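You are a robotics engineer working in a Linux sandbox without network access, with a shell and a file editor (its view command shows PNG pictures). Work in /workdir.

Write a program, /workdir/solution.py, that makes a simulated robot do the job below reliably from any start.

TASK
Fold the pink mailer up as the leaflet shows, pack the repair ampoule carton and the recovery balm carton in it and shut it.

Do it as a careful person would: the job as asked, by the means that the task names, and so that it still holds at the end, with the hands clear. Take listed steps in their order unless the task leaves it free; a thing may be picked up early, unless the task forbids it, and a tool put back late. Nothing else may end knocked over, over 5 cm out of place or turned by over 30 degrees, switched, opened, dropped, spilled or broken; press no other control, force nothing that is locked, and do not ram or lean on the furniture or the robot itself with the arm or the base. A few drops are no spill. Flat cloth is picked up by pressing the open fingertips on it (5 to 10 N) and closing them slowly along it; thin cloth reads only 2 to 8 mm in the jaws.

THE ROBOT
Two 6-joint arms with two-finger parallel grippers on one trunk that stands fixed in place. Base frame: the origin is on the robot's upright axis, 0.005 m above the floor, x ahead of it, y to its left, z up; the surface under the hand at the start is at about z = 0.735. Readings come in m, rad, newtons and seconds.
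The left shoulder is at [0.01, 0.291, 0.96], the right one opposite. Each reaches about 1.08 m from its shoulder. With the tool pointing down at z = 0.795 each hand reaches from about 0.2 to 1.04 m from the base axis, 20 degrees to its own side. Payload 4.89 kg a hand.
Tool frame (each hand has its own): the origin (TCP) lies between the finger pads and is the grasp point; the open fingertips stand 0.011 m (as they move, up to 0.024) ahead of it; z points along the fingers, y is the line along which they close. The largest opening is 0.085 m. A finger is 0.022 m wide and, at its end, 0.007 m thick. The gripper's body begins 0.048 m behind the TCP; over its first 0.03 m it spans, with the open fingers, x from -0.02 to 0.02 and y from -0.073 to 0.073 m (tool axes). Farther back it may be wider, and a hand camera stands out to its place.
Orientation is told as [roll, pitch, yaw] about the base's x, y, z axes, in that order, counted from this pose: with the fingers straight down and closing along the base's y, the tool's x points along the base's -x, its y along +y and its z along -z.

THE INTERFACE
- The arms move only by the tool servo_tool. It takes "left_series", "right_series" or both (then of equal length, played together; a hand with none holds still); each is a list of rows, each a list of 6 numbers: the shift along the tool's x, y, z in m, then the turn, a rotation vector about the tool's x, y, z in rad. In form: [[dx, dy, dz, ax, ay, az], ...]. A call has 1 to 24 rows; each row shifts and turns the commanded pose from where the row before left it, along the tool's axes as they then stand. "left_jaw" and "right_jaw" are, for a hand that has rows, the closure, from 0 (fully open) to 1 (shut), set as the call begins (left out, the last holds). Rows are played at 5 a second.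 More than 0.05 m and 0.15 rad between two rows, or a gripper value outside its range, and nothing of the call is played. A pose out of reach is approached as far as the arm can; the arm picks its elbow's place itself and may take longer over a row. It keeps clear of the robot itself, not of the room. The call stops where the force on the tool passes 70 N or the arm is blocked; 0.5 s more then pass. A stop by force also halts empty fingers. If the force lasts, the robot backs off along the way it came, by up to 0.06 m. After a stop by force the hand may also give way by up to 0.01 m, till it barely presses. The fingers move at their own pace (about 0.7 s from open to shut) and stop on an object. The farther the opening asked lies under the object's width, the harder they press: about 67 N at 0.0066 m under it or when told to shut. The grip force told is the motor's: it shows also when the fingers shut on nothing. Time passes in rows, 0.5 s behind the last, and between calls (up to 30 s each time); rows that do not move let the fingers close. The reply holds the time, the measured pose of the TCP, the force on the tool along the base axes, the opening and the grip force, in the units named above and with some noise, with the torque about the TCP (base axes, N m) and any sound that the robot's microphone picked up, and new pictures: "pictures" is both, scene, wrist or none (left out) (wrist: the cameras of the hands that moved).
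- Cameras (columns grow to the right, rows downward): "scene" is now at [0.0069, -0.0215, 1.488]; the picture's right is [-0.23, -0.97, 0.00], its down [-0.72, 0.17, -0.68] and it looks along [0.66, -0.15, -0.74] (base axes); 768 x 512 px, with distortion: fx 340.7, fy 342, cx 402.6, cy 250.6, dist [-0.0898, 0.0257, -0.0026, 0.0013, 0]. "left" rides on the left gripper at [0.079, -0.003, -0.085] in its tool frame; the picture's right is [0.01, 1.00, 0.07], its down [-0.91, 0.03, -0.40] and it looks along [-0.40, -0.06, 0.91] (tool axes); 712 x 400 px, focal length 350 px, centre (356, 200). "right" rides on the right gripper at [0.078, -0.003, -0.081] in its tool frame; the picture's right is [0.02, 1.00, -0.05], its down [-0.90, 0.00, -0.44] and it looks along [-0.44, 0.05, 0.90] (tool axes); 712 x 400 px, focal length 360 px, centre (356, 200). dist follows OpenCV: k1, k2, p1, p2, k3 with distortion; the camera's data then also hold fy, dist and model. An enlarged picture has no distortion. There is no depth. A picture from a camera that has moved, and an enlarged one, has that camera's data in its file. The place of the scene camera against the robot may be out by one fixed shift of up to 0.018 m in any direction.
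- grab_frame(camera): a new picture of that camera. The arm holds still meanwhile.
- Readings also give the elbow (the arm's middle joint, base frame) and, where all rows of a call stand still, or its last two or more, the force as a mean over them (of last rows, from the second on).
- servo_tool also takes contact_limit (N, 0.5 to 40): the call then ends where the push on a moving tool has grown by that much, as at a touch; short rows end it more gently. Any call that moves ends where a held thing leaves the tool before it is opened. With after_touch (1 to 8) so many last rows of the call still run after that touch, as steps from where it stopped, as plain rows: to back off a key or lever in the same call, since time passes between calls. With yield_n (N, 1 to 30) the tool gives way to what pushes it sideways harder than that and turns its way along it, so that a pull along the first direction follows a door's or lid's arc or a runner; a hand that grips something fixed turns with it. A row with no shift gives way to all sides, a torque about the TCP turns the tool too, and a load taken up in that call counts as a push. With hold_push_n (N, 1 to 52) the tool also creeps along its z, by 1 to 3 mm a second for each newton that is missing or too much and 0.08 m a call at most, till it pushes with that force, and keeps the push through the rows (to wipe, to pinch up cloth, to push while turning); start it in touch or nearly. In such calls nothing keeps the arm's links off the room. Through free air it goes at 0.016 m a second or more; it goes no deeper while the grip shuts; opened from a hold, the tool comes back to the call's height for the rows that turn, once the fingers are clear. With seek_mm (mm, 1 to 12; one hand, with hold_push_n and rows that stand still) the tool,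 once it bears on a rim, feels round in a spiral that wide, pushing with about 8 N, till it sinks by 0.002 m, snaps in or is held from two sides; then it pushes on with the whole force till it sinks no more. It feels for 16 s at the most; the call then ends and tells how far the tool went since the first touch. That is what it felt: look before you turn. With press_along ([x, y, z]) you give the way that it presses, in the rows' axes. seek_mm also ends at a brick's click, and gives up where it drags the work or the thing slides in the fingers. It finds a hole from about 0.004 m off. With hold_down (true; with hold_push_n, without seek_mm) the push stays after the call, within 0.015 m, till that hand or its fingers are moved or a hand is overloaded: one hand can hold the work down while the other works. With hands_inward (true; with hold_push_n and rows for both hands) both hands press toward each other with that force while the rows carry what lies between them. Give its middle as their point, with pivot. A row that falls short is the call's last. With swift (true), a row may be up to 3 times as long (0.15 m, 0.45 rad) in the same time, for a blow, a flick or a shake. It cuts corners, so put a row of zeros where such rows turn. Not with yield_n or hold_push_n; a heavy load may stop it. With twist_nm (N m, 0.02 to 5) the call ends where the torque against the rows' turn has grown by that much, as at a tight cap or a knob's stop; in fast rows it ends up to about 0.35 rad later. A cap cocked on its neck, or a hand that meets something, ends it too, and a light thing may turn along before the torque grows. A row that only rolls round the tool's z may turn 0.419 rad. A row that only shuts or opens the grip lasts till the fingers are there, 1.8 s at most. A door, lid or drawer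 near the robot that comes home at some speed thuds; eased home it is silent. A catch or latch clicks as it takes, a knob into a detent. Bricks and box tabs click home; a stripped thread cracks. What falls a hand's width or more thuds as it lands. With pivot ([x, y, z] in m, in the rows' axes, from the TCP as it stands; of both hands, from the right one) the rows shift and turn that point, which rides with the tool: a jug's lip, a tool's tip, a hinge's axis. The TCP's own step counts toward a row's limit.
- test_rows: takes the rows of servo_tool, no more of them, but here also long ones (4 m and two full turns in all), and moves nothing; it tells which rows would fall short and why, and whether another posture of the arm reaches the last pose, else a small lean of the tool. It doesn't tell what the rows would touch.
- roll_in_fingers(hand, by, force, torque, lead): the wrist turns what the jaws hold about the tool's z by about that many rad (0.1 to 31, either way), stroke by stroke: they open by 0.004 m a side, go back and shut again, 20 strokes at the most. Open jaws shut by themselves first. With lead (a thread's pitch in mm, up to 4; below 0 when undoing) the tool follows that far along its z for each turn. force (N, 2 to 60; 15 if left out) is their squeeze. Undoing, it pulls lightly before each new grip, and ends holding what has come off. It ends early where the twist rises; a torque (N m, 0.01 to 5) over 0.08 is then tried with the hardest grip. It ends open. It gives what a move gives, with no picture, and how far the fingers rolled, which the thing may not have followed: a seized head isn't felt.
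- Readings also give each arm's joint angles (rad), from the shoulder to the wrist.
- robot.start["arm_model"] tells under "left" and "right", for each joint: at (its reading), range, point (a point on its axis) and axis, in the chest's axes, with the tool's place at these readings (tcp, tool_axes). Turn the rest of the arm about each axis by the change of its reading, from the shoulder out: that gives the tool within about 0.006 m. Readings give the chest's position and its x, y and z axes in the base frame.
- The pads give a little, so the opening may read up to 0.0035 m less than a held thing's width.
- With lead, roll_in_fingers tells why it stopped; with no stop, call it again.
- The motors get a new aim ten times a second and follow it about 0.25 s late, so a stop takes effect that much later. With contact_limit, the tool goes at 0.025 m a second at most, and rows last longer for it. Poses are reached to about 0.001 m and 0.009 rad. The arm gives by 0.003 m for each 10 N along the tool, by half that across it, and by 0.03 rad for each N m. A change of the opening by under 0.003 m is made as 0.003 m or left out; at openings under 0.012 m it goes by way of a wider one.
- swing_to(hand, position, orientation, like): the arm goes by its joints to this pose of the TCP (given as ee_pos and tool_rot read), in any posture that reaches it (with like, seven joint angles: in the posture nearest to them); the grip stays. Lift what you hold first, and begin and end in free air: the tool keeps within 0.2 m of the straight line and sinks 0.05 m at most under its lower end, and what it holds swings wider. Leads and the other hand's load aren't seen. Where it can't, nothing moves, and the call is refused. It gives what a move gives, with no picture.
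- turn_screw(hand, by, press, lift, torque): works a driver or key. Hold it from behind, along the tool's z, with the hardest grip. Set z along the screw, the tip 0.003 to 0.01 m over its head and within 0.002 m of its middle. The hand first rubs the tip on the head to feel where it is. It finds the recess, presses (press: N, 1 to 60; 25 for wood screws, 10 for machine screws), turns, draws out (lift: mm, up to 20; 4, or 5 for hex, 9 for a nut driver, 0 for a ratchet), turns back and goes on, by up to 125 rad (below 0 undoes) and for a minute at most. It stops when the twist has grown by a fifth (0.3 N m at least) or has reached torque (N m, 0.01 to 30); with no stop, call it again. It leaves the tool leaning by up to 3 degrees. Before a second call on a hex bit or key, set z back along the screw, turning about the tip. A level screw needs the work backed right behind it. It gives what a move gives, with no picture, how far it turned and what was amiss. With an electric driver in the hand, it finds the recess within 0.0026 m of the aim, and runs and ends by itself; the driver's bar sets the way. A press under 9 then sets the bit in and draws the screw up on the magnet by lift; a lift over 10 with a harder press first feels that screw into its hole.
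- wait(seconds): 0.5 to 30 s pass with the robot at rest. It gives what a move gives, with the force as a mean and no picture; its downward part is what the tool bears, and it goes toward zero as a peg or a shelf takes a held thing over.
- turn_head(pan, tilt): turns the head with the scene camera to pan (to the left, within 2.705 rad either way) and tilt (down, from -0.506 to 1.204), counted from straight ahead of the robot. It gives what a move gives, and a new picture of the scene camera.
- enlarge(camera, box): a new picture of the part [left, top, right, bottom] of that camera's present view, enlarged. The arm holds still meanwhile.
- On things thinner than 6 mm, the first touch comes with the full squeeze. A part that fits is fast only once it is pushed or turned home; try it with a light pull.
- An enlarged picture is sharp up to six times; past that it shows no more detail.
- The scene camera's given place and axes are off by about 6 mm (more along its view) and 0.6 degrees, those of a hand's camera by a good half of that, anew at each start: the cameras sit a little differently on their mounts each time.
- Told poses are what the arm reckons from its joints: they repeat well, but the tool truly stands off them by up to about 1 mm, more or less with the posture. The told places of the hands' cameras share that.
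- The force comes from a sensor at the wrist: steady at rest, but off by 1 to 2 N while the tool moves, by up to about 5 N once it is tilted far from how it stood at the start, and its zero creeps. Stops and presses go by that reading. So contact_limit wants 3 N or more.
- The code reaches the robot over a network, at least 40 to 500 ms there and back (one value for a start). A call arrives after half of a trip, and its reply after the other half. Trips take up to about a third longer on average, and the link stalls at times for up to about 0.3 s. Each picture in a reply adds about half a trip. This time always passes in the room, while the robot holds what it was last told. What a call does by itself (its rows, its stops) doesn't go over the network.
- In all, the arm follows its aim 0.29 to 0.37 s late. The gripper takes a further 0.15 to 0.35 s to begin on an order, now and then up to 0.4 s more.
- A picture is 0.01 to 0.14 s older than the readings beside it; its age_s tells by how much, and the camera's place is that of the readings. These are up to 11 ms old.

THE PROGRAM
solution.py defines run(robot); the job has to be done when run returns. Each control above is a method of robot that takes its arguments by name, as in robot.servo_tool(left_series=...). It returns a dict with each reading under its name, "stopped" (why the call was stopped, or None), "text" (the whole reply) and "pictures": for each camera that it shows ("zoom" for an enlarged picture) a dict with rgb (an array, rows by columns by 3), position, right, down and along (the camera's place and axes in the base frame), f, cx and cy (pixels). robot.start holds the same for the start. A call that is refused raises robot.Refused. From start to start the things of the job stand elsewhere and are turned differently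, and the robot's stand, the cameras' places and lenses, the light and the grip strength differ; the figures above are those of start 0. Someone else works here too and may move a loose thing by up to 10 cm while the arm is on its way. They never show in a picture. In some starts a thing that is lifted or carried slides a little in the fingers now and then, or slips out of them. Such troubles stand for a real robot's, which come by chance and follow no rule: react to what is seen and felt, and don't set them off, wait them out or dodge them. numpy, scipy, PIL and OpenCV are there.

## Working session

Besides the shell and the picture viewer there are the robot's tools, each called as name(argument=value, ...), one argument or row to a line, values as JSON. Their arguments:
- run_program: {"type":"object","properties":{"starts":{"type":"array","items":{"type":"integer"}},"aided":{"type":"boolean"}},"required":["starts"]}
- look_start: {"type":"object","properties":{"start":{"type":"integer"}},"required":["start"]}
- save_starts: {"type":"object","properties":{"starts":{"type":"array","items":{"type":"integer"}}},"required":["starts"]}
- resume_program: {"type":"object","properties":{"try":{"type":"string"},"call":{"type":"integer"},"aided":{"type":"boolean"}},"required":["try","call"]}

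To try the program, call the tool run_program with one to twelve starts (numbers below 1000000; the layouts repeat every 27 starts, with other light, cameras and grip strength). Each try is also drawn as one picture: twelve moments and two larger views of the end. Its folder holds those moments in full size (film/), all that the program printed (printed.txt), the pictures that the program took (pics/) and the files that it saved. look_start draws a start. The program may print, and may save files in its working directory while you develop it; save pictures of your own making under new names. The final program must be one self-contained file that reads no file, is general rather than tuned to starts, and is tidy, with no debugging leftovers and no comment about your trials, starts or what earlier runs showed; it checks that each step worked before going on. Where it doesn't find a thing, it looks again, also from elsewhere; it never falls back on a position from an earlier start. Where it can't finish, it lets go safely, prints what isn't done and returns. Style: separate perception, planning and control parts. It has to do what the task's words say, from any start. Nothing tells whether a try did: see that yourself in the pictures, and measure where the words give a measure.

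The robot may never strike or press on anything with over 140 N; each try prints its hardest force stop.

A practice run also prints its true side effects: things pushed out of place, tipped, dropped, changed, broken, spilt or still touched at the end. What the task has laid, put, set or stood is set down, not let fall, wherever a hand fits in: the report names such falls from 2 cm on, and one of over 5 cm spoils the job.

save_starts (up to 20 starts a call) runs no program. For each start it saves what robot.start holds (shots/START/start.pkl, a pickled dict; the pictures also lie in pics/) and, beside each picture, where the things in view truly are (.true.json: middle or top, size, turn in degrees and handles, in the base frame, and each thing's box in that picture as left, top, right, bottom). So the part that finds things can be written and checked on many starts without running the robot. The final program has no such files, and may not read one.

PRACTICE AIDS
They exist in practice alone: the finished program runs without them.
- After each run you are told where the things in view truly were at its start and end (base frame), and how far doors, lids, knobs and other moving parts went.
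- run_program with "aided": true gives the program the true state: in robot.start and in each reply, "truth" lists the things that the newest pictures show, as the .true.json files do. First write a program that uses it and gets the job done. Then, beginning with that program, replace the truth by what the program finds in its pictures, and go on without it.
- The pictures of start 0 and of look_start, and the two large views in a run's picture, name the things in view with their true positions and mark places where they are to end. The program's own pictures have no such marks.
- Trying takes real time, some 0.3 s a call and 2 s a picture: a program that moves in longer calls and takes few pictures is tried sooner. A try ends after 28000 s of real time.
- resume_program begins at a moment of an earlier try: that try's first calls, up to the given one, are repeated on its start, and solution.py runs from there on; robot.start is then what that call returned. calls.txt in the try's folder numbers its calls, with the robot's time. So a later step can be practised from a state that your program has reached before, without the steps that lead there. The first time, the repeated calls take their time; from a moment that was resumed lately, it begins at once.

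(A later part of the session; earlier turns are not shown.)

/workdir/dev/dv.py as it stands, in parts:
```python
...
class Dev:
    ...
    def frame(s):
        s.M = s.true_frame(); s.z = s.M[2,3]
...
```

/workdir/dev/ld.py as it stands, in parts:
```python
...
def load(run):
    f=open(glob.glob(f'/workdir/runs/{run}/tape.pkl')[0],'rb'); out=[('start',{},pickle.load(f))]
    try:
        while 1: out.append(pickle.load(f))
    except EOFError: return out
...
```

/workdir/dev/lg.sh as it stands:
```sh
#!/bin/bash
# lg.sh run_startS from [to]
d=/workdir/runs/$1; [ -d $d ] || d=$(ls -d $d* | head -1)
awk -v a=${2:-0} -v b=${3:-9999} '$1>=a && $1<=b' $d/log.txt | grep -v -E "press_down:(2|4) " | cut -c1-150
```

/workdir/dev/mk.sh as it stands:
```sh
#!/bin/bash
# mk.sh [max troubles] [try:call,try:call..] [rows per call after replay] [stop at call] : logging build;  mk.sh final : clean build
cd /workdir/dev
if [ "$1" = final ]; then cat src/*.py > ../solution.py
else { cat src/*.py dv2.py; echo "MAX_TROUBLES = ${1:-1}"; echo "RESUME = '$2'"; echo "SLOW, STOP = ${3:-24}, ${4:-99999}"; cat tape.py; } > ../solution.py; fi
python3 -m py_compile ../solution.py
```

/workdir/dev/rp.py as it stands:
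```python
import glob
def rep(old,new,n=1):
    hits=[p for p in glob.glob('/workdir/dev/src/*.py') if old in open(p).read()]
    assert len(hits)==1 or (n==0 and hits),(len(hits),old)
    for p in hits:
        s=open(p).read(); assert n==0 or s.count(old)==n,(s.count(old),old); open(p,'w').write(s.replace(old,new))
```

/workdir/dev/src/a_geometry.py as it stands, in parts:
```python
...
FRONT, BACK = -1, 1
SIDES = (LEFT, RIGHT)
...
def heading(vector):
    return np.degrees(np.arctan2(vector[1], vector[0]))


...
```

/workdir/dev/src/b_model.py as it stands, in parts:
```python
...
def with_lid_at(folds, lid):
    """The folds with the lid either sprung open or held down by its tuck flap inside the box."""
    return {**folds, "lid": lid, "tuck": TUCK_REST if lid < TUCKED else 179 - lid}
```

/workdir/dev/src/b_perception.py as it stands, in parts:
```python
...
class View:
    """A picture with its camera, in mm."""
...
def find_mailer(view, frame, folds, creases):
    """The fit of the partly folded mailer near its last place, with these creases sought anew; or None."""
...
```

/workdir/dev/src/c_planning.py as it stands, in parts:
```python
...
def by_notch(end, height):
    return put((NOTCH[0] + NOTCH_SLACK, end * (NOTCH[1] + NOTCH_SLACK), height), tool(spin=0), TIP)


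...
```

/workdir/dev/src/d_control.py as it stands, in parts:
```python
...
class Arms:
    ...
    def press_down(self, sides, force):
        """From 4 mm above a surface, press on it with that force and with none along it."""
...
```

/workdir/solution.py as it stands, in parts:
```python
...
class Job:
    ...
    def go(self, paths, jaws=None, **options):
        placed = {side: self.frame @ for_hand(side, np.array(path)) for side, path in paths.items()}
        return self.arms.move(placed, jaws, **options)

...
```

```bash
cd /workdir/dev; cat > /tmp/p.py <<'E'
import sys; sys.path.insert(0,'/workdir/dev')
from rp import rep
rep('''    states = [with_lid_at(folds, lid) for lid in (5, 35, 70, 90)] if folds.get("lid", 0) > 15 else [dict(folds)]
''','''    if folds.get("lid", 0) > 15:
        states = [with_lid_at(folds, lid) for lid in (5, 35, 70, 90)]
    else:
        states = [dict(folds)] + [{**folds, name: 0} for name in creases]
''')
E
cat > lk2.py <<'E'
from ld import *
import sys, pickle
from multiprocessing import Pool
def one(run):
    f=open(f'/workdir/runs/{run}/looks.pkl','rb'); out=[]
    while 1:
        try: d,frame,folds,cr=pickle.load(f)
        except EOFError: return out
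        v=View.__new__(View); v.__dict__.update(d); v.rgb=v.rgb.astype('f4')
        fit=find_mailer(v,frame,folds,cr)
        out.append((run,len(out),cr,None if not fit else (fit.frame[:2,3].round().tolist(),round(heading(fit.frame[:,0])),[round(fit.folds[c]) for c in cr])))
for r in sys.argv[1:]:
    for o in one(r): print(*o)
E
R=$(cd ../runs; ls -d 064_*); python3 lk2.py $R > /tmp/l0.txt; python3 /tmp/p.py; python3 lk2.py $R > /tmp/l1.txt; wc -l /tmp/l1.txt; diff /tmp/l0.txt /tmp/l1.txt; ./mk.sh 2 "" 24 45
```

```text
122 /tmp/l1.txt
19c19
< 064_start27 4 ('back', 'right front ear', 'right back ear') ([618.0, -173.0], -94, [48, 69, 77])
---
> 064_start27 4 ('back', 'right front ear', 'right back ear') ([618.0, -173.0], -94, [48, -2, 77])
55,57c55,57
< 064_start29 6 ('back',) None
< 064_start29 7 ('back',) None
< 064_start29 8 ('front', 'back') ([550.0, 33.0], -126, [64, 67])
---
> 064_start29 6 ('back',) ([639.0, -21.0], -96, [0])
> 064_start29 7 ('back',) ([638.0, -21.0], -96, [0])
> 064_start29 8 ('front', 'back') ([639.0, -21.0], -96, [-8, 0])
```

run_program(
  starts=[10,38,29,30,7,9],
  aided=true,
)

```text
start 10: the program ran to its end; ended at 98 s after 45 calls; force stops 0; side effects: care box is still touched; picture: runs/066_start10/film.png
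truly, at the start (base frame, m): pink mailer middle [0.757, -0.015, 0.736], turned -84.0 degrees; repair ampoule carton middle [0.885, 0.3, 0.745], turned -120.0 degrees; pink mailer inside top [0.761, -0.015, 0.738], turned -84.0 degrees; recovery balm carton middle [0.8, -0.387, 0.744], turned -98.0 degrees; pink mailer right front ear middle [0.685, -0.135, 0.736], turned to -0.0 degrees (shut 90.0, open 0.0); pink mailer right inner wall middle [0.778, -0.206, 0.736], turned to 0.0 degrees (shut 90.0, open 0.0); pink mailer right wall top middle [0.774, -0.172, 0.736], turned to 0.0 degrees (shut 90.0, open 0.0); pink mailer right outer wall middle [0.77, -0.137, 0.736], turned to -0.0 degrees (shut 90.0, open 0.0); pink mailer left inner wall middle [0.737, 0.175, 0.736], turned to 0.0 degrees (shut 90.0, open 0.0); pink mailer left front ear middle [0.662, 0.087, 0.736], turned to -0.0 degrees (shut 90.0, open 0.0); pink mailer left wall top middle [0.741, 0.141, 0.736], turned to 0.0 degrees (shut 90.0, open 0.0); pink mailer front wall middle [0.673, -0.024, 0.736], turned to 0.0 degrees (shut 90.0, open 0.0); pink mailer left outer wall middle [0.744, 0.107, 0.736], turned to -0.0 degrees (shut 90.0, open 0.0); pink mailer right back ear middle [0.853, -0.117, 0.736], turned to 0.0 degrees (shut 90.0, open 0.0); pink mailer left back ear middle [0.829, 0.104, 0.736], turned to 0.0 degrees (shut 90.0, open 0.0); pink mailer back wall middle [0.842, -0.006, 0.736], turned to -0.0 degrees (shut 90.0, open 0.0)
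truly, at the end (base frame, m): pink mailer middle [0.698, 0.005, 0.736], turned -100.0 degrees; repair ampoule carton middle [0.885, 0.3, 0.745], turned -120.0 degrees; pink mailer inside top [0.702, 0.004, 0.738], turned -100.0 degrees; recovery balm carton middle [0.8, -0.387, 0.744], turned -98.0 degrees; pink mailer front wall middle [0.614, 0.019, 0.737], turned to 1.3 degrees (shut 90.0, open 0.0); pink mailer back wall middle [0.766, -0.006, 0.764], turned to 62.3 degrees (shut 90.0, open 0.0); pink mailer right outer wall middle [0.678, -0.116, 0.736], turned to 0.0 degrees (shut 90.0, open 0.0); pink mailer right front ear middle [0.597, -0.091, 0.737], turned to 0.0 degrees (shut 90.0, open 0.0); pink mailer right back ear middle [0.747, -0.116, 0.763], turned to 0.0 degrees (shut 90.0, open 0.0); pink mailer left outer wall middle [0.719, 0.126, 0.736], turned to 0.0 degrees (shut 90.0, open 0.0); pink mailer lid middle [0.804, -0.013, 0.839], turned to 1.1 degrees (shut 90.0, open 0.0); pink mailer right wall top middle [0.672, -0.15, 0.736], turned to 0.1 degrees (shut 90.0, open 0.0); pink mailer left front ear middle [0.634, 0.129, 0.737], turned to 0.6 degrees (shut 90.0, open 0.0); pink mailer left back ear middle [0.784, 0.103, 0.763], turned to 0.0 degrees (shut 90.0, open 0.0); pink mailer right lid wing middle [0.787, -0.114, 0.839], turned to 0.4 degrees (shut 90.0, open 0.0); pink mailer left wall top middle [0.725, 0.16, 0.736], turned to 0.1 degrees (shut 90.0, open 0.0)
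truly, parts that move: pink mailer right front ear turns from 90 (shut) to 0 (open) degrees: -0 at the start, -0 to -0 on the way, 0 at the end; pink mailer right inner wall turns from 90 (shut) to 0 (open) degrees: 0 at the start, 0 to 0 on the way, 0 at the end; pink mailer right wall top turns from 90 (shut) to 0 (open) degrees: 0 at the start, 0 to 0.1 on the way, 0.1 at the end; pink mailer right outer wall turns from 90 (shut) to 0 (open) degrees: -0 at the start, -0 to -0 on the way, 0 at the end; pink mailer left inner wall turns from 90 (shut) to 0 (open) degrees: 0 at the start, 0 to 0 on the way, 0 at the end; pink mailer left front ear turns from 90 (shut) to 0 (open) degrees: -0 at the start, -0 to 0.6 on the way, 0.6 at the end; pink mailer left wall top turns from 90 (shut) to 0 (open) degrees: 0 at the start, 0 to 0.1 on the way, 0.1 at the end; pink mailer front wall turns from 90 (shut) to 0 (open) degrees: 0 at the start, -3.3 to 1.6 on the way, 1.3 at the end

start 38: the program ran to its end; ended at 95 s after 45 calls; force stops 0; side effects: the hand isn't clear of care box; picture: runs/066_start38/film.png
truly, at the start (base frame, m): pink mailer middle [0.668, 0.162, 0.75], turned -51.0 degrees; repair ampoule carton middle [0.653, 0.434, 0.758], turned -43.0 degrees; pink mailer inside top [0.671, 0.165, 0.752], turned -51.0 degrees; recovery balm carton middle [0.777, -0.161, 0.758], turned -92.0 degrees; pink mailer left lid wing middle [0.734, 0.349, 0.75], turned to 0.0 degrees (shut 90.0, open 0.0); pink mailer left back ear middle [0.663, 0.302, 0.75], turned to 0.0 degrees (shut 90.0, open 0.0); pink mailer left inner wall middle [0.547, 0.311, 0.75], turned to 0.0 degrees (shut 90.0, open 0.0); pink mailer right front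 ear middle [0.673, 0.023, 0.75], turned to -0.0 degrees (shut 90.0, open 0.0); pink mailer left wall top middle [0.568, 0.284, 0.75], turned to 0.0 degrees (shut 90.0, open 0.0); pink mailer left outer wall middle [0.59, 0.257, 0.75], turned to -0.0 degrees (shut 90.0, open 0.0); pink mailer front wall middle [0.601, 0.109, 0.75], turned to 0.0 degrees (shut 90.0, open 0.0); pink mailer lid middle [0.799, 0.269, 0.75], turned to -0.0 degrees (shut 90.0, open 0.0); pink mailer back wall middle [0.734, 0.216, 0.75], turned to -0.0 degrees (shut 90.0, open 0.0); pink mailer right outer wall middle [0.745, 0.067, 0.75], turned to -0.0 degrees (shut 90.0, open 0.0); pink mailer tuck flap middle [0.861, 0.32, 0.75], turned to -0.0 degrees (shut 90.0, open 0.0); pink mailer right wall top middle [0.767, 0.04, 0.75], turned to 0.0 degrees (shut 90.0, open 0.0)
truly, at the end (base frame, m): pink mailer middle [0.619, 0.101, 0.75], turned -77.0 degrees; repair ampoule carton middle [0.653, 0.434, 0.758], turned -43.0 degrees; pink mailer inside top [0.623, 0.102, 0.752], turned -77.0 degrees; recovery balm carton middle [0.777, -0.161, 0.758], turned -92.0 degrees; pink mailer back wall middle [0.686, 0.117, 0.778], turned to 62.7 degrees (shut 90.0, open 0.0); pink mailer front wall middle [0.536, 0.082, 0.751], turned to 1.3 degrees (shut 90.0, open 0.0); pink mailer left outer wall middle [0.592, 0.221, 0.75], turned to 0.1 degrees (shut 90.0, open 0.0); pink mailer left back ear middle [0.661, 0.225, 0.777], turned to 0.0 degrees (shut 90.0, open 0.0); pink mailer left front ear middle [0.513, 0.191, 0.751], turned to 0.0 degrees (shut 90.0, open 0.0); pink mailer lid middle [0.723, 0.125, 0.853], turned to 1.1 degrees (shut 90.0, open 0.0); pink mailer right outer wall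 middle [0.647, -0.018, 0.75], turned to 0.1 degrees (shut 90.0, open 0.0); pink mailer left wall top middle [0.584, 0.255, 0.75], turned to 0.1 degrees (shut 90.0, open 0.0); pink mailer right back ear middle [0.71, 0.008, 0.777], turned to 0.0 degrees (shut 90.0, open 0.0); pink mailer right front ear middle [0.562, -0.026, 0.751], turned to 0.9 degrees (shut 90.0, open 0.0); pink mailer left lid wing middle [0.7, 0.225, 0.853], turned to -0.9 degrees (shut 90.0, open 0.0); pink mailer right wall top middle [0.655, -0.052, 0.75], turned to 0.1 degrees (shut 90.0, open 0.0)
truly, parts that move: pink mailer left lid wing turns from 90 (shut) to 0 (open) degrees: 0 at the start, -0.9 to 13.3 on the way, -0.9 at the end; pink mailer left back ear turns from 90 (shut) to 0 (open) degrees: 0 at the start, 0 to 0 on the way, 0 at the end; pink mailer left inner wall turns from 90 (shut) to 0 (open) degrees: 0 at the start, 0 to 0 on the way, -0 at the end; pink mailer right front ear turns from 90 (shut) to 0 (open) degrees: -0 at the start, -0 to 0.9 on the way, 0.9 at the end; pink mailer left wall top turns from 90 (shut) to 0 (open) degrees: 0 at the start, 0 to 0.1 on the way, 0.1 at the end; pink mailer left outer wall turns from 90 (shut) to 0 (open) degrees: -0 at the start, -0.1 to 0.3 on the way, 0.1 at the end; pink mailer front wall turns from 90 (shut) to 0 (open) degrees: 0 at the start, -3.1 to 2.3 on the way, 1.3 at the end; pink mailer lid turns from 90 (shut) to 0 (open) degrees: -0 at the start, -0 to 8.3 on the way, 1.1 at the end

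start 29: the program ran to its end; ended at 90 s after 45 calls; force stops 0; side effects: care box is still touched; picture: runs/066_start29/film.png
truly, at the start (base frame, m): pink mailer middle [0.715, -0.109, 0.75], turned -99.0 degrees; repair ampoule carton middle [0.79, 0.272, 0.758], turned -100.0 degrees; pink mailer inside top [0.719, -0.11, 0.752], turned -99.0 degrees; recovery balm carton middle [0.767, -0.42, 0.758], turned -106.0 degrees; pink mailer right front ear middle [0.614, -0.206, 0.75], turned to -0.0 degrees (shut 90.0, open 0.0); pink mailer right inner wall middle [0.685, -0.298, 0.75], turned to 0.0 degrees (shut 90.0, open 0.0); pink mailer right wall top middle [0.69, -0.264, 0.75], turned to 0.0 degrees (shut 90.0, open 0.0); pink mailer right outer wall middle [0.696, -0.23, 0.75], turned to -0.0 degrees (shut 90.0, open 0.0); pink mailer front wall middle [0.631, -0.096, 0.75], turned to 0.0 degrees (shut 90.0, open 0.0); pink mailer left front ear middle [0.649, 0.014, 0.75], turned to -0.0 degrees (shut 90.0, open 0.0); pink mailer right back ear middle [0.781, -0.232, 0.75], turned to 0.0 degrees (shut 90.0, open 0.0); pink mailer left inner wall middle [0.745, 0.08, 0.75], turned to 0.0 degrees (shut 90.0, open 0.0); pink mailer left wall top middle [0.739, 0.047, 0.75], turned to 0.0 degrees (shut 90.0, open 0.0); pink mailer left outer wall middle [0.734, 0.012, 0.75], turned to -0.0 degrees (shut 90.0, open 0.0); pink mailer back wall middle [0.799, -0.122, 0.75], turned to -0.0 degrees (shut 90.0, open 0.0); pink mailer right lid wing middle [0.866, -0.237, 0.75], turned to 0.0 degrees (shut 90.0, open 0.0)
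truly, at the end (base frame, m): pink mailer middle [0.63, -0.021, 0.75], turned -95.0 degrees; repair ampoule carton middle [0.79, 0.272, 0.758], turned -100.0 degrees; pink mailer inside top [0.634, -0.021, 0.752], turned -95.0 degrees; recovery balm carton middle [0.767, -0.42, 0.758], turned -106.0 degrees; pink mailer front wall middle [0.545, -0.013, 0.751], turned to 1.1 degrees (shut 90.0, open 0.0); pink mailer tuck flap middle [0.771, -0.033, 0.925], turned to 1.2 degrees (shut 90.0, open 0.0); pink mailer right lid wing middle [0.727, -0.133, 0.853], turned to -0.6 degrees (shut 90.0, open 0.0); pink mailer back wall middle [0.698, -0.027, 0.779], turned to 62.4 degrees (shut 90.0, open 0.0); pink mailer lid middle [0.736, -0.03, 0.853], turned to 1.1 degrees (shut 90.0, open 0.0); pink mailer right front ear middle [0.536, -0.124, 0.751], turned to 0.0 degrees (shut 90.0, open 0.0); pink mailer right outer wall middle [0.619, -0.143, 0.751], turned to 0.2 degrees (shut 90.0, open 0.0); pink mailer left front ear middle [0.556, 0.098, 0.751], turned to 0.9 degrees (shut 90.0, open 0.0); pink mailer left outer wall middle [0.641, 0.101, 0.751], turned to 0.2 degrees (shut 90.0, open 0.0); pink mailer right back ear middle [0.688, -0.138, 0.777], turned to 0.0 degrees (shut 90.0, open 0.0); pink mailer left back ear middle [0.708, 0.084, 0.777], turned to 0.0 degrees (shut 90.0, open 0.0); pink mailer right wall top middle [0.616, -0.178, 0.751], turned to 0.2 degrees (shut 90.0, open 0.0)
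truly, parts that move: pink mailer right front ear turns from 90 (shut) to 0 (open) degrees: -0 at the start, -0 to -0 on the way, 0 at the end; pink mailer right inner wall turns from 90 (shut) to 0 (open) degrees: 0 at the start, 0 to 0 on the way, 0 at the end; pink mailer right wall top turns from 90 (shut) to 0 (open) degrees: 0 at the start, 0 to 0.2 on the way, 0.2 at the end; pink mailer right outer wall turns from 90 (shut) to 0 (open) degrees: -0 at the start, -0.1 to 0.3 on the way, 0.2 at the end; pink mailer front wall turns from 90 (shut) to 0 (open) degrees: 0 at the start, -3.2 to 1.8 on the way, 1.1 at the end; pink mailer left front ear turns from 90 (shut) to 0 (open) degrees: -0 at the start, -0 to 0.9 on the way, 0.9 at the end; pink mailer right back ear turns from 90 (shut) to 0 (open) degrees: 0 at the start, 0 to 0 on the way, 0 at the end; pink mailer left inner wall turns from 90 (shut) to 0 (open) degrees: 0 at the start, 0 to 0 on the way, 0 at the end

start 30: the program ran to its end; ended at 75 s after 45 calls; force stops 0; side effects: care box is still touched; care box flap is still touched; picture: runs/066_start30/film.png
truly, at the start (base frame, m): pink mailer middle [0.779, 0.139, 0.746], turned -48.0 degrees; repair ampoule carton middle [0.829, 0.451, 0.754], turned -64.0 degrees; pink mailer inside top [0.782, 0.141, 0.747], turned -48.0 degrees; recovery balm carton middle [0.928, -0.174, 0.754], turned -89.0 degrees; pink mailer left inner wall middle [0.651, 0.28, 0.746], turned to 0.0 degrees (shut 90.0, open 0.0); pink mailer left wall top middle [0.674, 0.255, 0.746], turned to 0.0 degrees (shut 90.0, open 0.0); pink mailer left outer wall middle [0.697, 0.229, 0.746], turned to -0.0 degrees (shut 90.0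, open 0.0); pink mailer left back ear middle [0.767, 0.278, 0.746], turned to 0.0 degrees (shut 90.0, open 0.0); pink mailer right front ear middle [0.792, 0.0, 0.746], turned to -0.0 degrees (shut 90.0, open 0.0); pink mailer left front ear middle [0.642, 0.164, 0.746], turned to -0.0 degrees (shut 90.0, open 0.0); pink mailer left lid wing middle [0.836, 0.329, 0.746], turned to 0.0 degrees (shut 90.0, open 0.0); pink mailer front wall middle [0.716, 0.081, 0.746], turned to 0.0 degrees (shut 90.0, open 0.0); pink mailer right wall top middle [0.885, 0.022, 0.746], turned to 0.0 degrees (shut 90.0, open 0.0); pink mailer right outer wall middle [0.862, 0.048, 0.746], turned to -0.0 degrees (shut 90.0, open 0.0); pink mailer right inner wall middle [0.908, -0.003, 0.746], turned to 0.0 degrees (shut 90.0, open 0.0); pink mailer back wall middle [0.843, 0.196, 0.746], turned to -0.0 degrees (shut 90.0, open 0.0)
truly, at the end (base frame, m): pink mailer middle [0.727, 0.073, 0.749], turned -83.0 degrees; repair ampoule carton middle [0.829, 0.451, 0.754], turned -64.0 degrees; pink mailer inside top [0.731, 0.074, 0.751], turned -83.0 degrees; recovery balm carton middle [0.928, -0.174, 0.754], turned -89.0 degrees; pink mailer front wall middle [0.642, 0.063, 0.745], turned to 1.8 degrees (shut 90.0, open 0.0); pink mailer tuck flap middle [0.972, 0.104, 0.782], turned to 0.1 degrees (shut 90.0, open 0.0); pink mailer left lid wing middle [0.881, 0.196, 0.769], turned to 0.5 degrees (shut 90.0, open 0.0); pink mailer lid middle [0.894, 0.094, 0.769], turned to 2.7 degrees (shut 90.0, open 0.0); pink mailer back wall middle [0.811, 0.084, 0.756], turned to 3.3 degrees (shut 90.0, open 0.0); pink mailer left front ear middle [0.63, 0.173, 0.745], turned to 0.1 degrees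 (shut 90.0, open 0.0); pink mailer left outer wall middle [0.712, 0.195, 0.749], turned to -0.2 degrees (shut 90.0, open 0.0); pink mailer right front ear middle [0.657, -0.047, 0.746], turned to 1.1 degrees (shut 90.0, open 0.0); pink mailer right outer wall middle [0.742, -0.048, 0.749], turned to 0.0 degrees (shut 90.0, open 0.0); pink mailer left wall top middle [0.707, 0.23, 0.749], turned to 0.0 degrees (shut 90.0, open 0.0); pink mailer left back ear middle [0.796, 0.194, 0.756], turned to 0.0 degrees (shut 90.0, open 0.0); pink mailer right back ear middle [0.824, -0.027, 0.756], turned to 0.0 degrees (shut 90.0, open 0.0)
truly, parts that move: pink mailer left inner wall turns from 90 (shut) to 0 (open) degrees: 0 at the start, 0 to 0 on the way, -0 at the end; pink mailer left wall top turns from 90 (shut) to 0 (open) degrees: 0 at the start, 0 to 0 on the way, 0 at the end; pink mailer left outer wall turns from 90 (shut) to 0 (open) degrees: -0 at the start, -0.2 to -0 on the way, -0.2 at the end; pink mailer left back ear turns from 90 (shut) to 0 (open) degrees: 0 at the start, 0 to 0 on the way, 0 at the end; pink mailer right front ear turns from 90 (shut) to 0 (open) degrees: -0 at the start, -0 to 1.1 on the way, 1.1 at the end; pink mailer left front ear turns from 90 (shut) to 0 (open) degrees: -0 at the start, -0 to 0.1 on the way, 0.1 at the end; pink mailer left lid wing turns from 90 (shut) to 0 (open) degrees: 0 at the start, 0 to 1 on the way, 0.5 at the end; pink mailer front wall turns from 90 (shut) to 0 (open) degrees: 0 at the start, -3.4 to 1.8 on the way, 1.8 at the end

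start 7: the program ran to its end; ended at 95 s after 45 calls; force stops 0; side effects: care box is still touched; picture: runs/066_start7/film.png
truly, at the start (base frame, m): pink mailer middle [0.713, -0.043, 0.735], turned -119.0 degrees; repair ampoule carton middle [0.824, 0.283, 0.743], turned -72.0 degrees; pink mailer inside top [0.716, -0.045, 0.736], turned -119.0 degrees; recovery balm carton middle [0.73, -0.323, 0.743], turned -127.0 degrees; pink mailer right lid wing middle [0.811, -0.216, 0.735], turned to 0.0 degrees (shut 90.0, open 0.0); pink mailer right back ear middle [0.732, -0.181, 0.735], turned to 0.0 degrees (shut 90.0, open 0.0); pink mailer right inner wall middle [0.619, -0.21, 0.735], turned to 0.0 degrees (shut 90.0, open 0.0); pink mailer right wall top middle [0.636, -0.181, 0.735], turned to 0.0 degrees (shut 90.0, open 0.0); pink mailer right outer wall middle [0.653, -0.15, 0.735], turned to -0.0 degrees (shut 90.0, open 0.0); blue plug middle [0.846, -0.531, 0.739], turned 80.0 degrees; yellow plug middle [0.872, -0.517, 0.739], turned 81.0 degrees; red plug middle [0.899, -0.503, 0.739], turned -82.0 degrees; pink mailer lid middle [0.86, -0.126, 0.735], turned to -0.0 degrees (shut 90.0, open 0.0); green plug middle [0.925, -0.489, 0.739], turned -90.0 degrees; blue plug middle [0.844, -0.557, 0.739], turned 80.0 degrees; pink mailer back wall middle [0.787, -0.085, 0.735], turned to -0.0 degrees (shut 90.0, open 0.0)
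truly, at the end (base frame, m): pink mailer middle [0.666, 0.009, 0.735], turned -94.0 degrees; repair ampoule carton middle [0.824, 0.283, 0.743], turned -72.0 degrees; pink mailer inside top [0.67, 0.009, 0.736], turned -94.0 degrees; recovery balm carton middle [0.73, -0.323, 0.743], turned -127.0 degrees; pink mailer front wall middle [0.581, 0.015, 0.735], turned to 0.5 degrees (shut 90.0, open 0.0); pink mailer tuck flap middle [0.808, -0.001, 0.909], turned to 1.4 degrees (shut 90.0, open 0.0); pink mailer right lid wing middle [0.766, -0.101, 0.838], turned to 0.8 degrees (shut 90.0, open 0.0); pink mailer back wall middle [0.735, 0.004, 0.763], turned to 62.2 degrees (shut 90.0, open 0.0); pink mailer lid middle [0.773, 0.002, 0.837], turned to 1.1 degrees (shut 90.0, open 0.0); pink mailer right front ear middle [0.575, -0.096, 0.735], turned to 0.0 degrees (shut 90.0, open 0.0); pink mailer right outer wall middle [0.658, -0.113, 0.735], turned to 0.0 degrees (shut 90.0, open 0.0); pink mailer left front ear middle [0.59, 0.126, 0.735], turned to 0.8 degrees (shut 90.0, open 0.0); pink mailer left outer wall middle [0.674, 0.131, 0.735], turned to 0.1 degrees (shut 90.0, open 0.0); pink mailer right back ear middle [0.726, -0.107, 0.761], turned to 0.2 degrees (shut 90.0, open 0.0); pink mailer left back ear middle [0.741, 0.115, 0.761], turned to 0.0 degrees (shut 90.0, open 0.0); pink mailer right wall top middle [0.655, -0.148, 0.735], turned to 0.0 degrees (shut 90.0, open 0.0)
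truly, parts that move: pink mailer right lid wing turns from 90 (shut) to 0 (open) degrees: 0 at the start, 0 to 0.8 on the way, 0.8 at the end; pink mailer right back ear turns from 90 (shut) to 0 (open) degrees: 0 at the start, 0 to 0.2 on the way, 0.2 at the end; pink mailer right inner wall turns from 90 (shut) to 0 (open) degrees: 0 at the start, 0 to 0 on the way, -0 at the end; pink mailer right wall top turns from 90 (shut) to 0 (open) degrees: 0 at the start, 0 to 0 on the way, 0 at the end; pink mailer right outer wall turns from 90 (shut) to 0 (open) degrees: -0 at the start, -0.4 to -0 on the way, 0 at the end; pink mailer lid turns from 90 (shut) to 0 (open) degrees: -0 at the start, -0 to 5 on the way, 1.1 at the end; pink mailer back wall turns from 90 (shut) to 0 (open) degrees: -0 at the start, -0.6 to 102.2 on the way, 62.2 at the end; pink mailer left wall top turns from 90 (shut) to 0 (open) degrees: 0 at the start, 0 to 0.1 on the way, 0.1 at the end

start 9: the program ran to its end; ended at 104 s after 45 calls; force stops 0; side effects: none; picture: runs/066_start9/film.png
truly, at the start (base frame, m): pink mailer middle [0.78, -0.109, 0.746], turned -114.0 degrees; repair ampoule carton middle [0.922, 0.193, 0.755], turned -93.0 degrees; pink mailer inside top [0.784, -0.111, 0.748], turned -114.0 degrees; recovery balm carton middle [0.737, -0.469, 0.755], turned -88.0 degrees
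truly, at the end (base frame, m): pink mailer middle [0.704, -0.037, 0.746], turned -99.0 degrees; repair ampoule carton middle [0.922, 0.193, 0.755], turned -93.0 degrees; pink mailer inside top [0.708, -0.037, 0.748], turned -99.0 degrees; recovery balm carton middle [0.737, -0.469, 0.755], turned -88.0 degrees; pink mailer left inner wall middle [0.735, 0.153, 0.746], turned to 0.0 degrees (shut 90.0, open 0.0); pink mailer right inner wall middle [0.674, -0.226, 0.746], turned to -0.0 degrees (shut 90.0, open 0.0); pink mailer left wall top middle [0.729, 0.119, 0.746], turned to 0.1 degrees (shut 90.0, open 0.0); pink mailer right wall top middle [0.679, -0.192, 0.746], turned to 0.0 degrees (shut 90.0, open 0.0); pink mailer left outer wall middle [0.724, 0.084, 0.746], turned to 0.0 degrees (shut 90.0, open 0.0); pink mailer left lid wing middle [0.828, 0.048, 0.848], turned to 0.0 degrees (shut 90.0, open 0.0); pink mailer right outer wall middle [0.685, -0.158, 0.746], turned to 0.0 degrees (shut 90.0, open 0.0); pink mailer left front ear middle [0.639, 0.086, 0.747], turned to 1.3 degrees (shut 90.0, open 0.0); pink mailer right lid wing middle [0.795, -0.155, 0.848], turned to 0.5 degrees (shut 90.0, open 0.0); pink mailer right front ear middle [0.604, -0.133, 0.747], turned to 0.0 degrees (shut 90.0, open 0.0); pink mailer left back ear middle [0.789, 0.062, 0.773], turned to 0.0 degrees (shut 90.0, open 0.0); pink mailer right back ear middle [0.754, -0.157, 0.773], turned to 0.0 degrees (shut 90.0, open 0.0)
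truly, parts that move: pink mailer left wall top turns from 90 (shut) to 0 (open) degrees: 0 at the start, 0 to 0.1 on the way, 0.1 at the end; pink mailer right outer wall turns from 90 (shut) to 0 (open) degrees: -0 at the start, -0.3 to -0 on the way, 0 at the end; pink mailer left outer wall turns from 90 (shut) to 0 (open) degrees: -0 at the start, -0 to 0.1 on the way, 0 at the end; pink mailer left inner wall turns from 90 (shut) to 0 (open) degrees: 0 at the start, 0 to 0 on the way, 0 at the end; pink mailer right wall top turns from 90 (shut) to 0 (open) degrees: 0 at the start, 0 to 0 on the way, 0 at the end; pink mailer right front ear turns from 90 (shut) to 0 (open) degrees: -0 at the start, -0 to -0 on the way, 0 at the end; pink mailer left front ear turns from 90 (shut) to 0 (open) degrees: -0 at the start, -0 to 1.3 on the way, 1.3 at the end; pink mailer right back ear turns from 90 (shut) to 0 (open) degrees: 0 at the start, 0 to 0 on the way, 0 at the end
```

```bash
cd /workdir/dev; cat > /tmp/p.py <<'E'
import sys; sys.path.insert(0,'/workdir/dev')
from rp import rep
rep('''[{**folds, name: 0} for name in creases]''','''[{**folds, wall: 0} for wall in ("front", "back") if wall in creases]''')
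E
python3 /tmp/p.py; R=$(cd ../runs; ls -d 064_*); python3 lk2.py $R > /tmp/l1.txt; diff /tmp/l0.txt /tmp/l1.txt; for s in 10 38 29 30 7 9; do echo == $s; ./lg.sh 066_start$s 15 45 | grep -E "lide_to|LOOK|TROUB|press_d" | head -22 | cut -c1-100; done
```

```text
55,57c55,57
< 064_start29 6 ('back',) None
< 064_start29 7 ('back',) None
< 064_start29 8 ('front', 'back') ([550.0, 33.0], -126, [64, 67])
---
> 064_start29 6 ('back',) ([639.0, -21.0], -96, [0])
> 064_start29 7 ('back',) ([638.0, -21.0], -96, [0])
> 064_start29 8 ('front', 'back') ([639.0, -21.0], -96, [-8, 0])
== 10
16 lide_to_edge:7 l0,-1,0 w0 r0,0,0 w0  @1,0,0 y0.0 
17 lide_to_edge:8 l0,0,1 w0 r0,-1,0 w0  @1,0,0 y0.0 
20 lide_to_edge:12 l0,3,6 w0 r0,5,5 w0  @-23,-51,0 y-15.6 
21 lide_to_edge:14 l0,0,0 w0 r-1,0,-1 w0  @-24,-52,0 y-15.5 
23 LOOK   @1,0,0 y-0.1
32 press_down:14 l0,-3,26 w0  @0,-4,0 y-0.2 
33 press_down:14 l0,0,31 w0  @0,-4,0 y-0.2 
40 LOOK back:63 tuck:3  @1,0,0 y0.0
45 press_down:14 r0,-6,27 w0  @1,0,0 y0.0 
== 38
16 lide_to_edge:7 l0,0,0 w0 r0,0,0 w0  @0,1,0 y0.2 
17 lide_to_edge:8 l0,0,0 w0 r0,0,0 w0  @0,1,0 y0.2 
20 press_down:14 l-1,0,5 w0  @0,1,0 y0.2 
21 lide_to_edge:12 l-2,1,5 w0 r-1,1,4 w0  @17,-73,0 y-25.9 
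22 lide_to_edge:14 l0,1,0 w0 r0,0,-1 w0  @17,-74,0 y-25.8 
24 LOOK   @0,1,0 y0.2
33 press_down:14 r1,3,25 w0  @1,0,0 y0.3 
34 press_down:14 r4,0,31 w0  @1,0,0 y0.3 
35 press_down:14 r1,1,31 w0  @1,0,0 y0.3 
42 LOOK back:65 tuck:4  @0,0,0 y0.1
== 29
16 lide_to_edge:7 l0,0,1 w0 r0,0,1 w0  @1,0,1 y-0.0 
17 lide_to_edge:8 l0,0,1 w0 r0,0,0 w0  @1,0,1 y-0.0 
20 press_down:14 l-1,-1,7 w0 r0,-1,7 w0  @1,0,1 y-0.0 
21 press_down:14 l0,-1,5 w0 r0,-2,7 w0  @1,0,1 y-0.0 
22 press_down:14 r0,2,4 w0  @1,0,1 y-0.0 
23 press_down:14 r0,-1,7 w0  @1,0,1 y-0.0 
24 press_down:14 r-1,2,4 w0  @1,0,1 y-0.0 
25 lide_to_edge:12 l2,3,6 w0 r2,3,6 w0  @-72,-93,1 y3.3 
26 lide_to_edge:14 l0,0,0 w0 r0,0,0 w0  @-73,-95,1 y3.3 
28 LOOK   @0,0,1 y-0.1
37 press_down:14 l0,-2,29 w0  @0,-3,0 y0.2 
38 press_down:14 l0,0,35 w0  @0,-3,0 y0.2 
39 press_down:14 l0,0,35 w0  @0,-3,0 y0.2 
40 press_down:14 l3,4,34 w0  @0,-3,0 y0.2 
41 press_down:14 l3,4,34 w0  @0,-3,0 y0.2 
== 30
16 lide_to_edge:7 l0,0,0 w0 r0,-1,1 w0  @0,0,0 y0.1 
17 lide_to_edge:8 l0,0,0 w0 r0,-2,5 w0  @0,0,0 y0.1 
20 press_down:14 l0,0,0 w0 r-1,-4,13 w0  @0,0,0 y0.1 
21 press_down:14 l0,0,0 w0 r1,-1,11 w0  @0,0,0 y0.1 
22 press_down:14 l-1,0,0 w0 r-1,-4,11 w0  @0,0,0 y0.1 
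23 press_down:14 l0,0,0 w0 r-1,-4,11 w0  @0,0,0 y0.1 
24 press_down:14 l0,0,0 w0 r0,1,11 w0  @0,0,0 y0.1 
25 lide_to_edge:12 l-23,-17,6 w0 r-1,4,9 w0  @9,-70,0 y-27.0 
26 lide_to_edge:12 l-40,-23,11 w0 r-1,4,10 w0  @7,-84,0 y-32.4 
27 lide_to_edge:14 l-1,0,0 w0 r-1,0,1 w0  @11,-83,0 y-33.5 
29 LOOK   @1,0,0 y0.1
30 lide_to_edge:7 l0,1,0 w0 r0,0,0 w0  @1,0,0 y0.1 
31 lide_to_edge:8 l0,0,0 w0 r0,0,0 w0  @1,0,0 y0.1 
34 press_down:14 r0,-1,6 w0  @1,0,0 y0.1 
35 lide_to_edge:12 l-2,-4,7 w0 r-1,-3,5 w0  @2,5,0 y-1.3 
36 lide_to_edge:14 l0,0,0 w0 r0,0,0 w0  @2,5,0 y-1.4 
38 LOOK   @0,0,0 y0.1
== 7
16 lide_to_edge:7 l1,1,0 w0 r0,0,1 w0  @0,-1,0 y0.1 
17 lide_to_edge:8 l0,1,0 w0 r1,1,0 w0  @0,-1,0 y0.1 
20 press_down:14 l-1,-1,6 w0 r2,-1,6 w0  @0,-1,0 y0.1 
21 press_down:14 l0,-1,7 w0 r2,-1,5 w0  @0,-1,0 y0.1 
22 press_down:14 l0,-1,7 w0 r-2,1,6 w0  @0,-1,0 y0.1 
23 press_down:14 l0,0,5 w0 r2,-1,6 w0  @0,-1,0 y0.1 
24 press_down:14 r0,2,4 w0  @0,-1,0 y0.1 
25 lide_to_edge:12 l1,4,5 w0 r4,2,6 w0  @-22,-62,0 y25.2 
26 lide_to_edge:14 l0,0,0 w0 r1,0,0 w0  @-23,-63,0 y25.3 
28 LOOK   @0,-1,0 y0.1
37 press_down:14 l-5,-1,21 w0  @-1,-5,0 y0.2 
38 press_down:14 l-6,-2,25 w0  @-1,-5,0 y0.4 
39 press_down:14 l-3,2,27 w0  @-1,-5,0 y0.4 
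40 press_down:14 l-6,-1,28 w0  @-1,-5,0 y0.4 
41 press_down:14 l-3,2,27 w0  @-1,-5,0 y0.4 
== 9
16 lide_to_edge:7 l0,0,0 w0 r-1,0,0 w0  @-1,0,0 y0.2 
17 lide_to_edge:8 l0,0,0 w0 r-1,-1,0 w0  @-1,0,0 y0.2 
20 press_down:14 l1,-2,8 w0  @-1,0,0 y0.2 
21 press_down:14 l0,2,5 w0 r1,-1,6 w0  @-1,0,0 y0.2 
22 press_down:14 l0,-1,7 w0 r0,0,4 w0  @-1,0,0 y0.2 
23 lide_to_edge:12 l2,3,6 w0 r2,3,5 w0  @-36,-92,0 y14.6 
24 lide_to_edge:14 l0,0,0 w0 r0,0,-1 w0  @-37,-94,0 y14.8 
26 LOOK   @-1,0,0 y0.2
35 press_down:14 l0,0,23 w0 L=5 @-1,-4,0 y0.4 
36 press_down:14 l-1,-3,28 w0  @-1,-4,0 y0.4 
37 press_down:14 l0,1,28 w0  @-1,-4,0 y0.4 
38 press_down:14 l-1,-2,28 w0  @-1,-4,0 y0.4 
39 press_down:14 l0,0,30 w0  @-1,-4,0 y0.4 
```

```bash
cd /workdir/dev; cat > /tmp/p.py <<'E'
import sys; sys.path.insert(0,'/workdir/dev')
from rp import rep
rep('''            self.go({side: by_notch(end, 4) for side, end in ends.items()}, step=4)
            self.arms.press_down(SIDES, 5)
''','''            # A fingertip that does not bear on the table may climb onto the card, but a front notch overhangs.
            self.go({side: by_notch(end, 4 if end == BACK else 0.3) for side, end in ends.items()}, step=4)
            self.arms.press_down([side for side in SIDES if ends[side] == BACK], 5)
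''')
rep("np.hypot(*felt[:2]) > 1.5:","np.hypot(*felt[:2]) > 2.5:")
rep("        while len(next(iter(tracks.values()))) > 1:\n","        while any(len(track) > 1 for track in tracks.values()):\n")
rep("range(max(map(len, paths.values()))):","range(max(map(len, paths.values()), default=0)):")
E
python3 /tmp/p.py; ./mk.sh 3; cp -r src old/src_067
```

```text
(no output)
```

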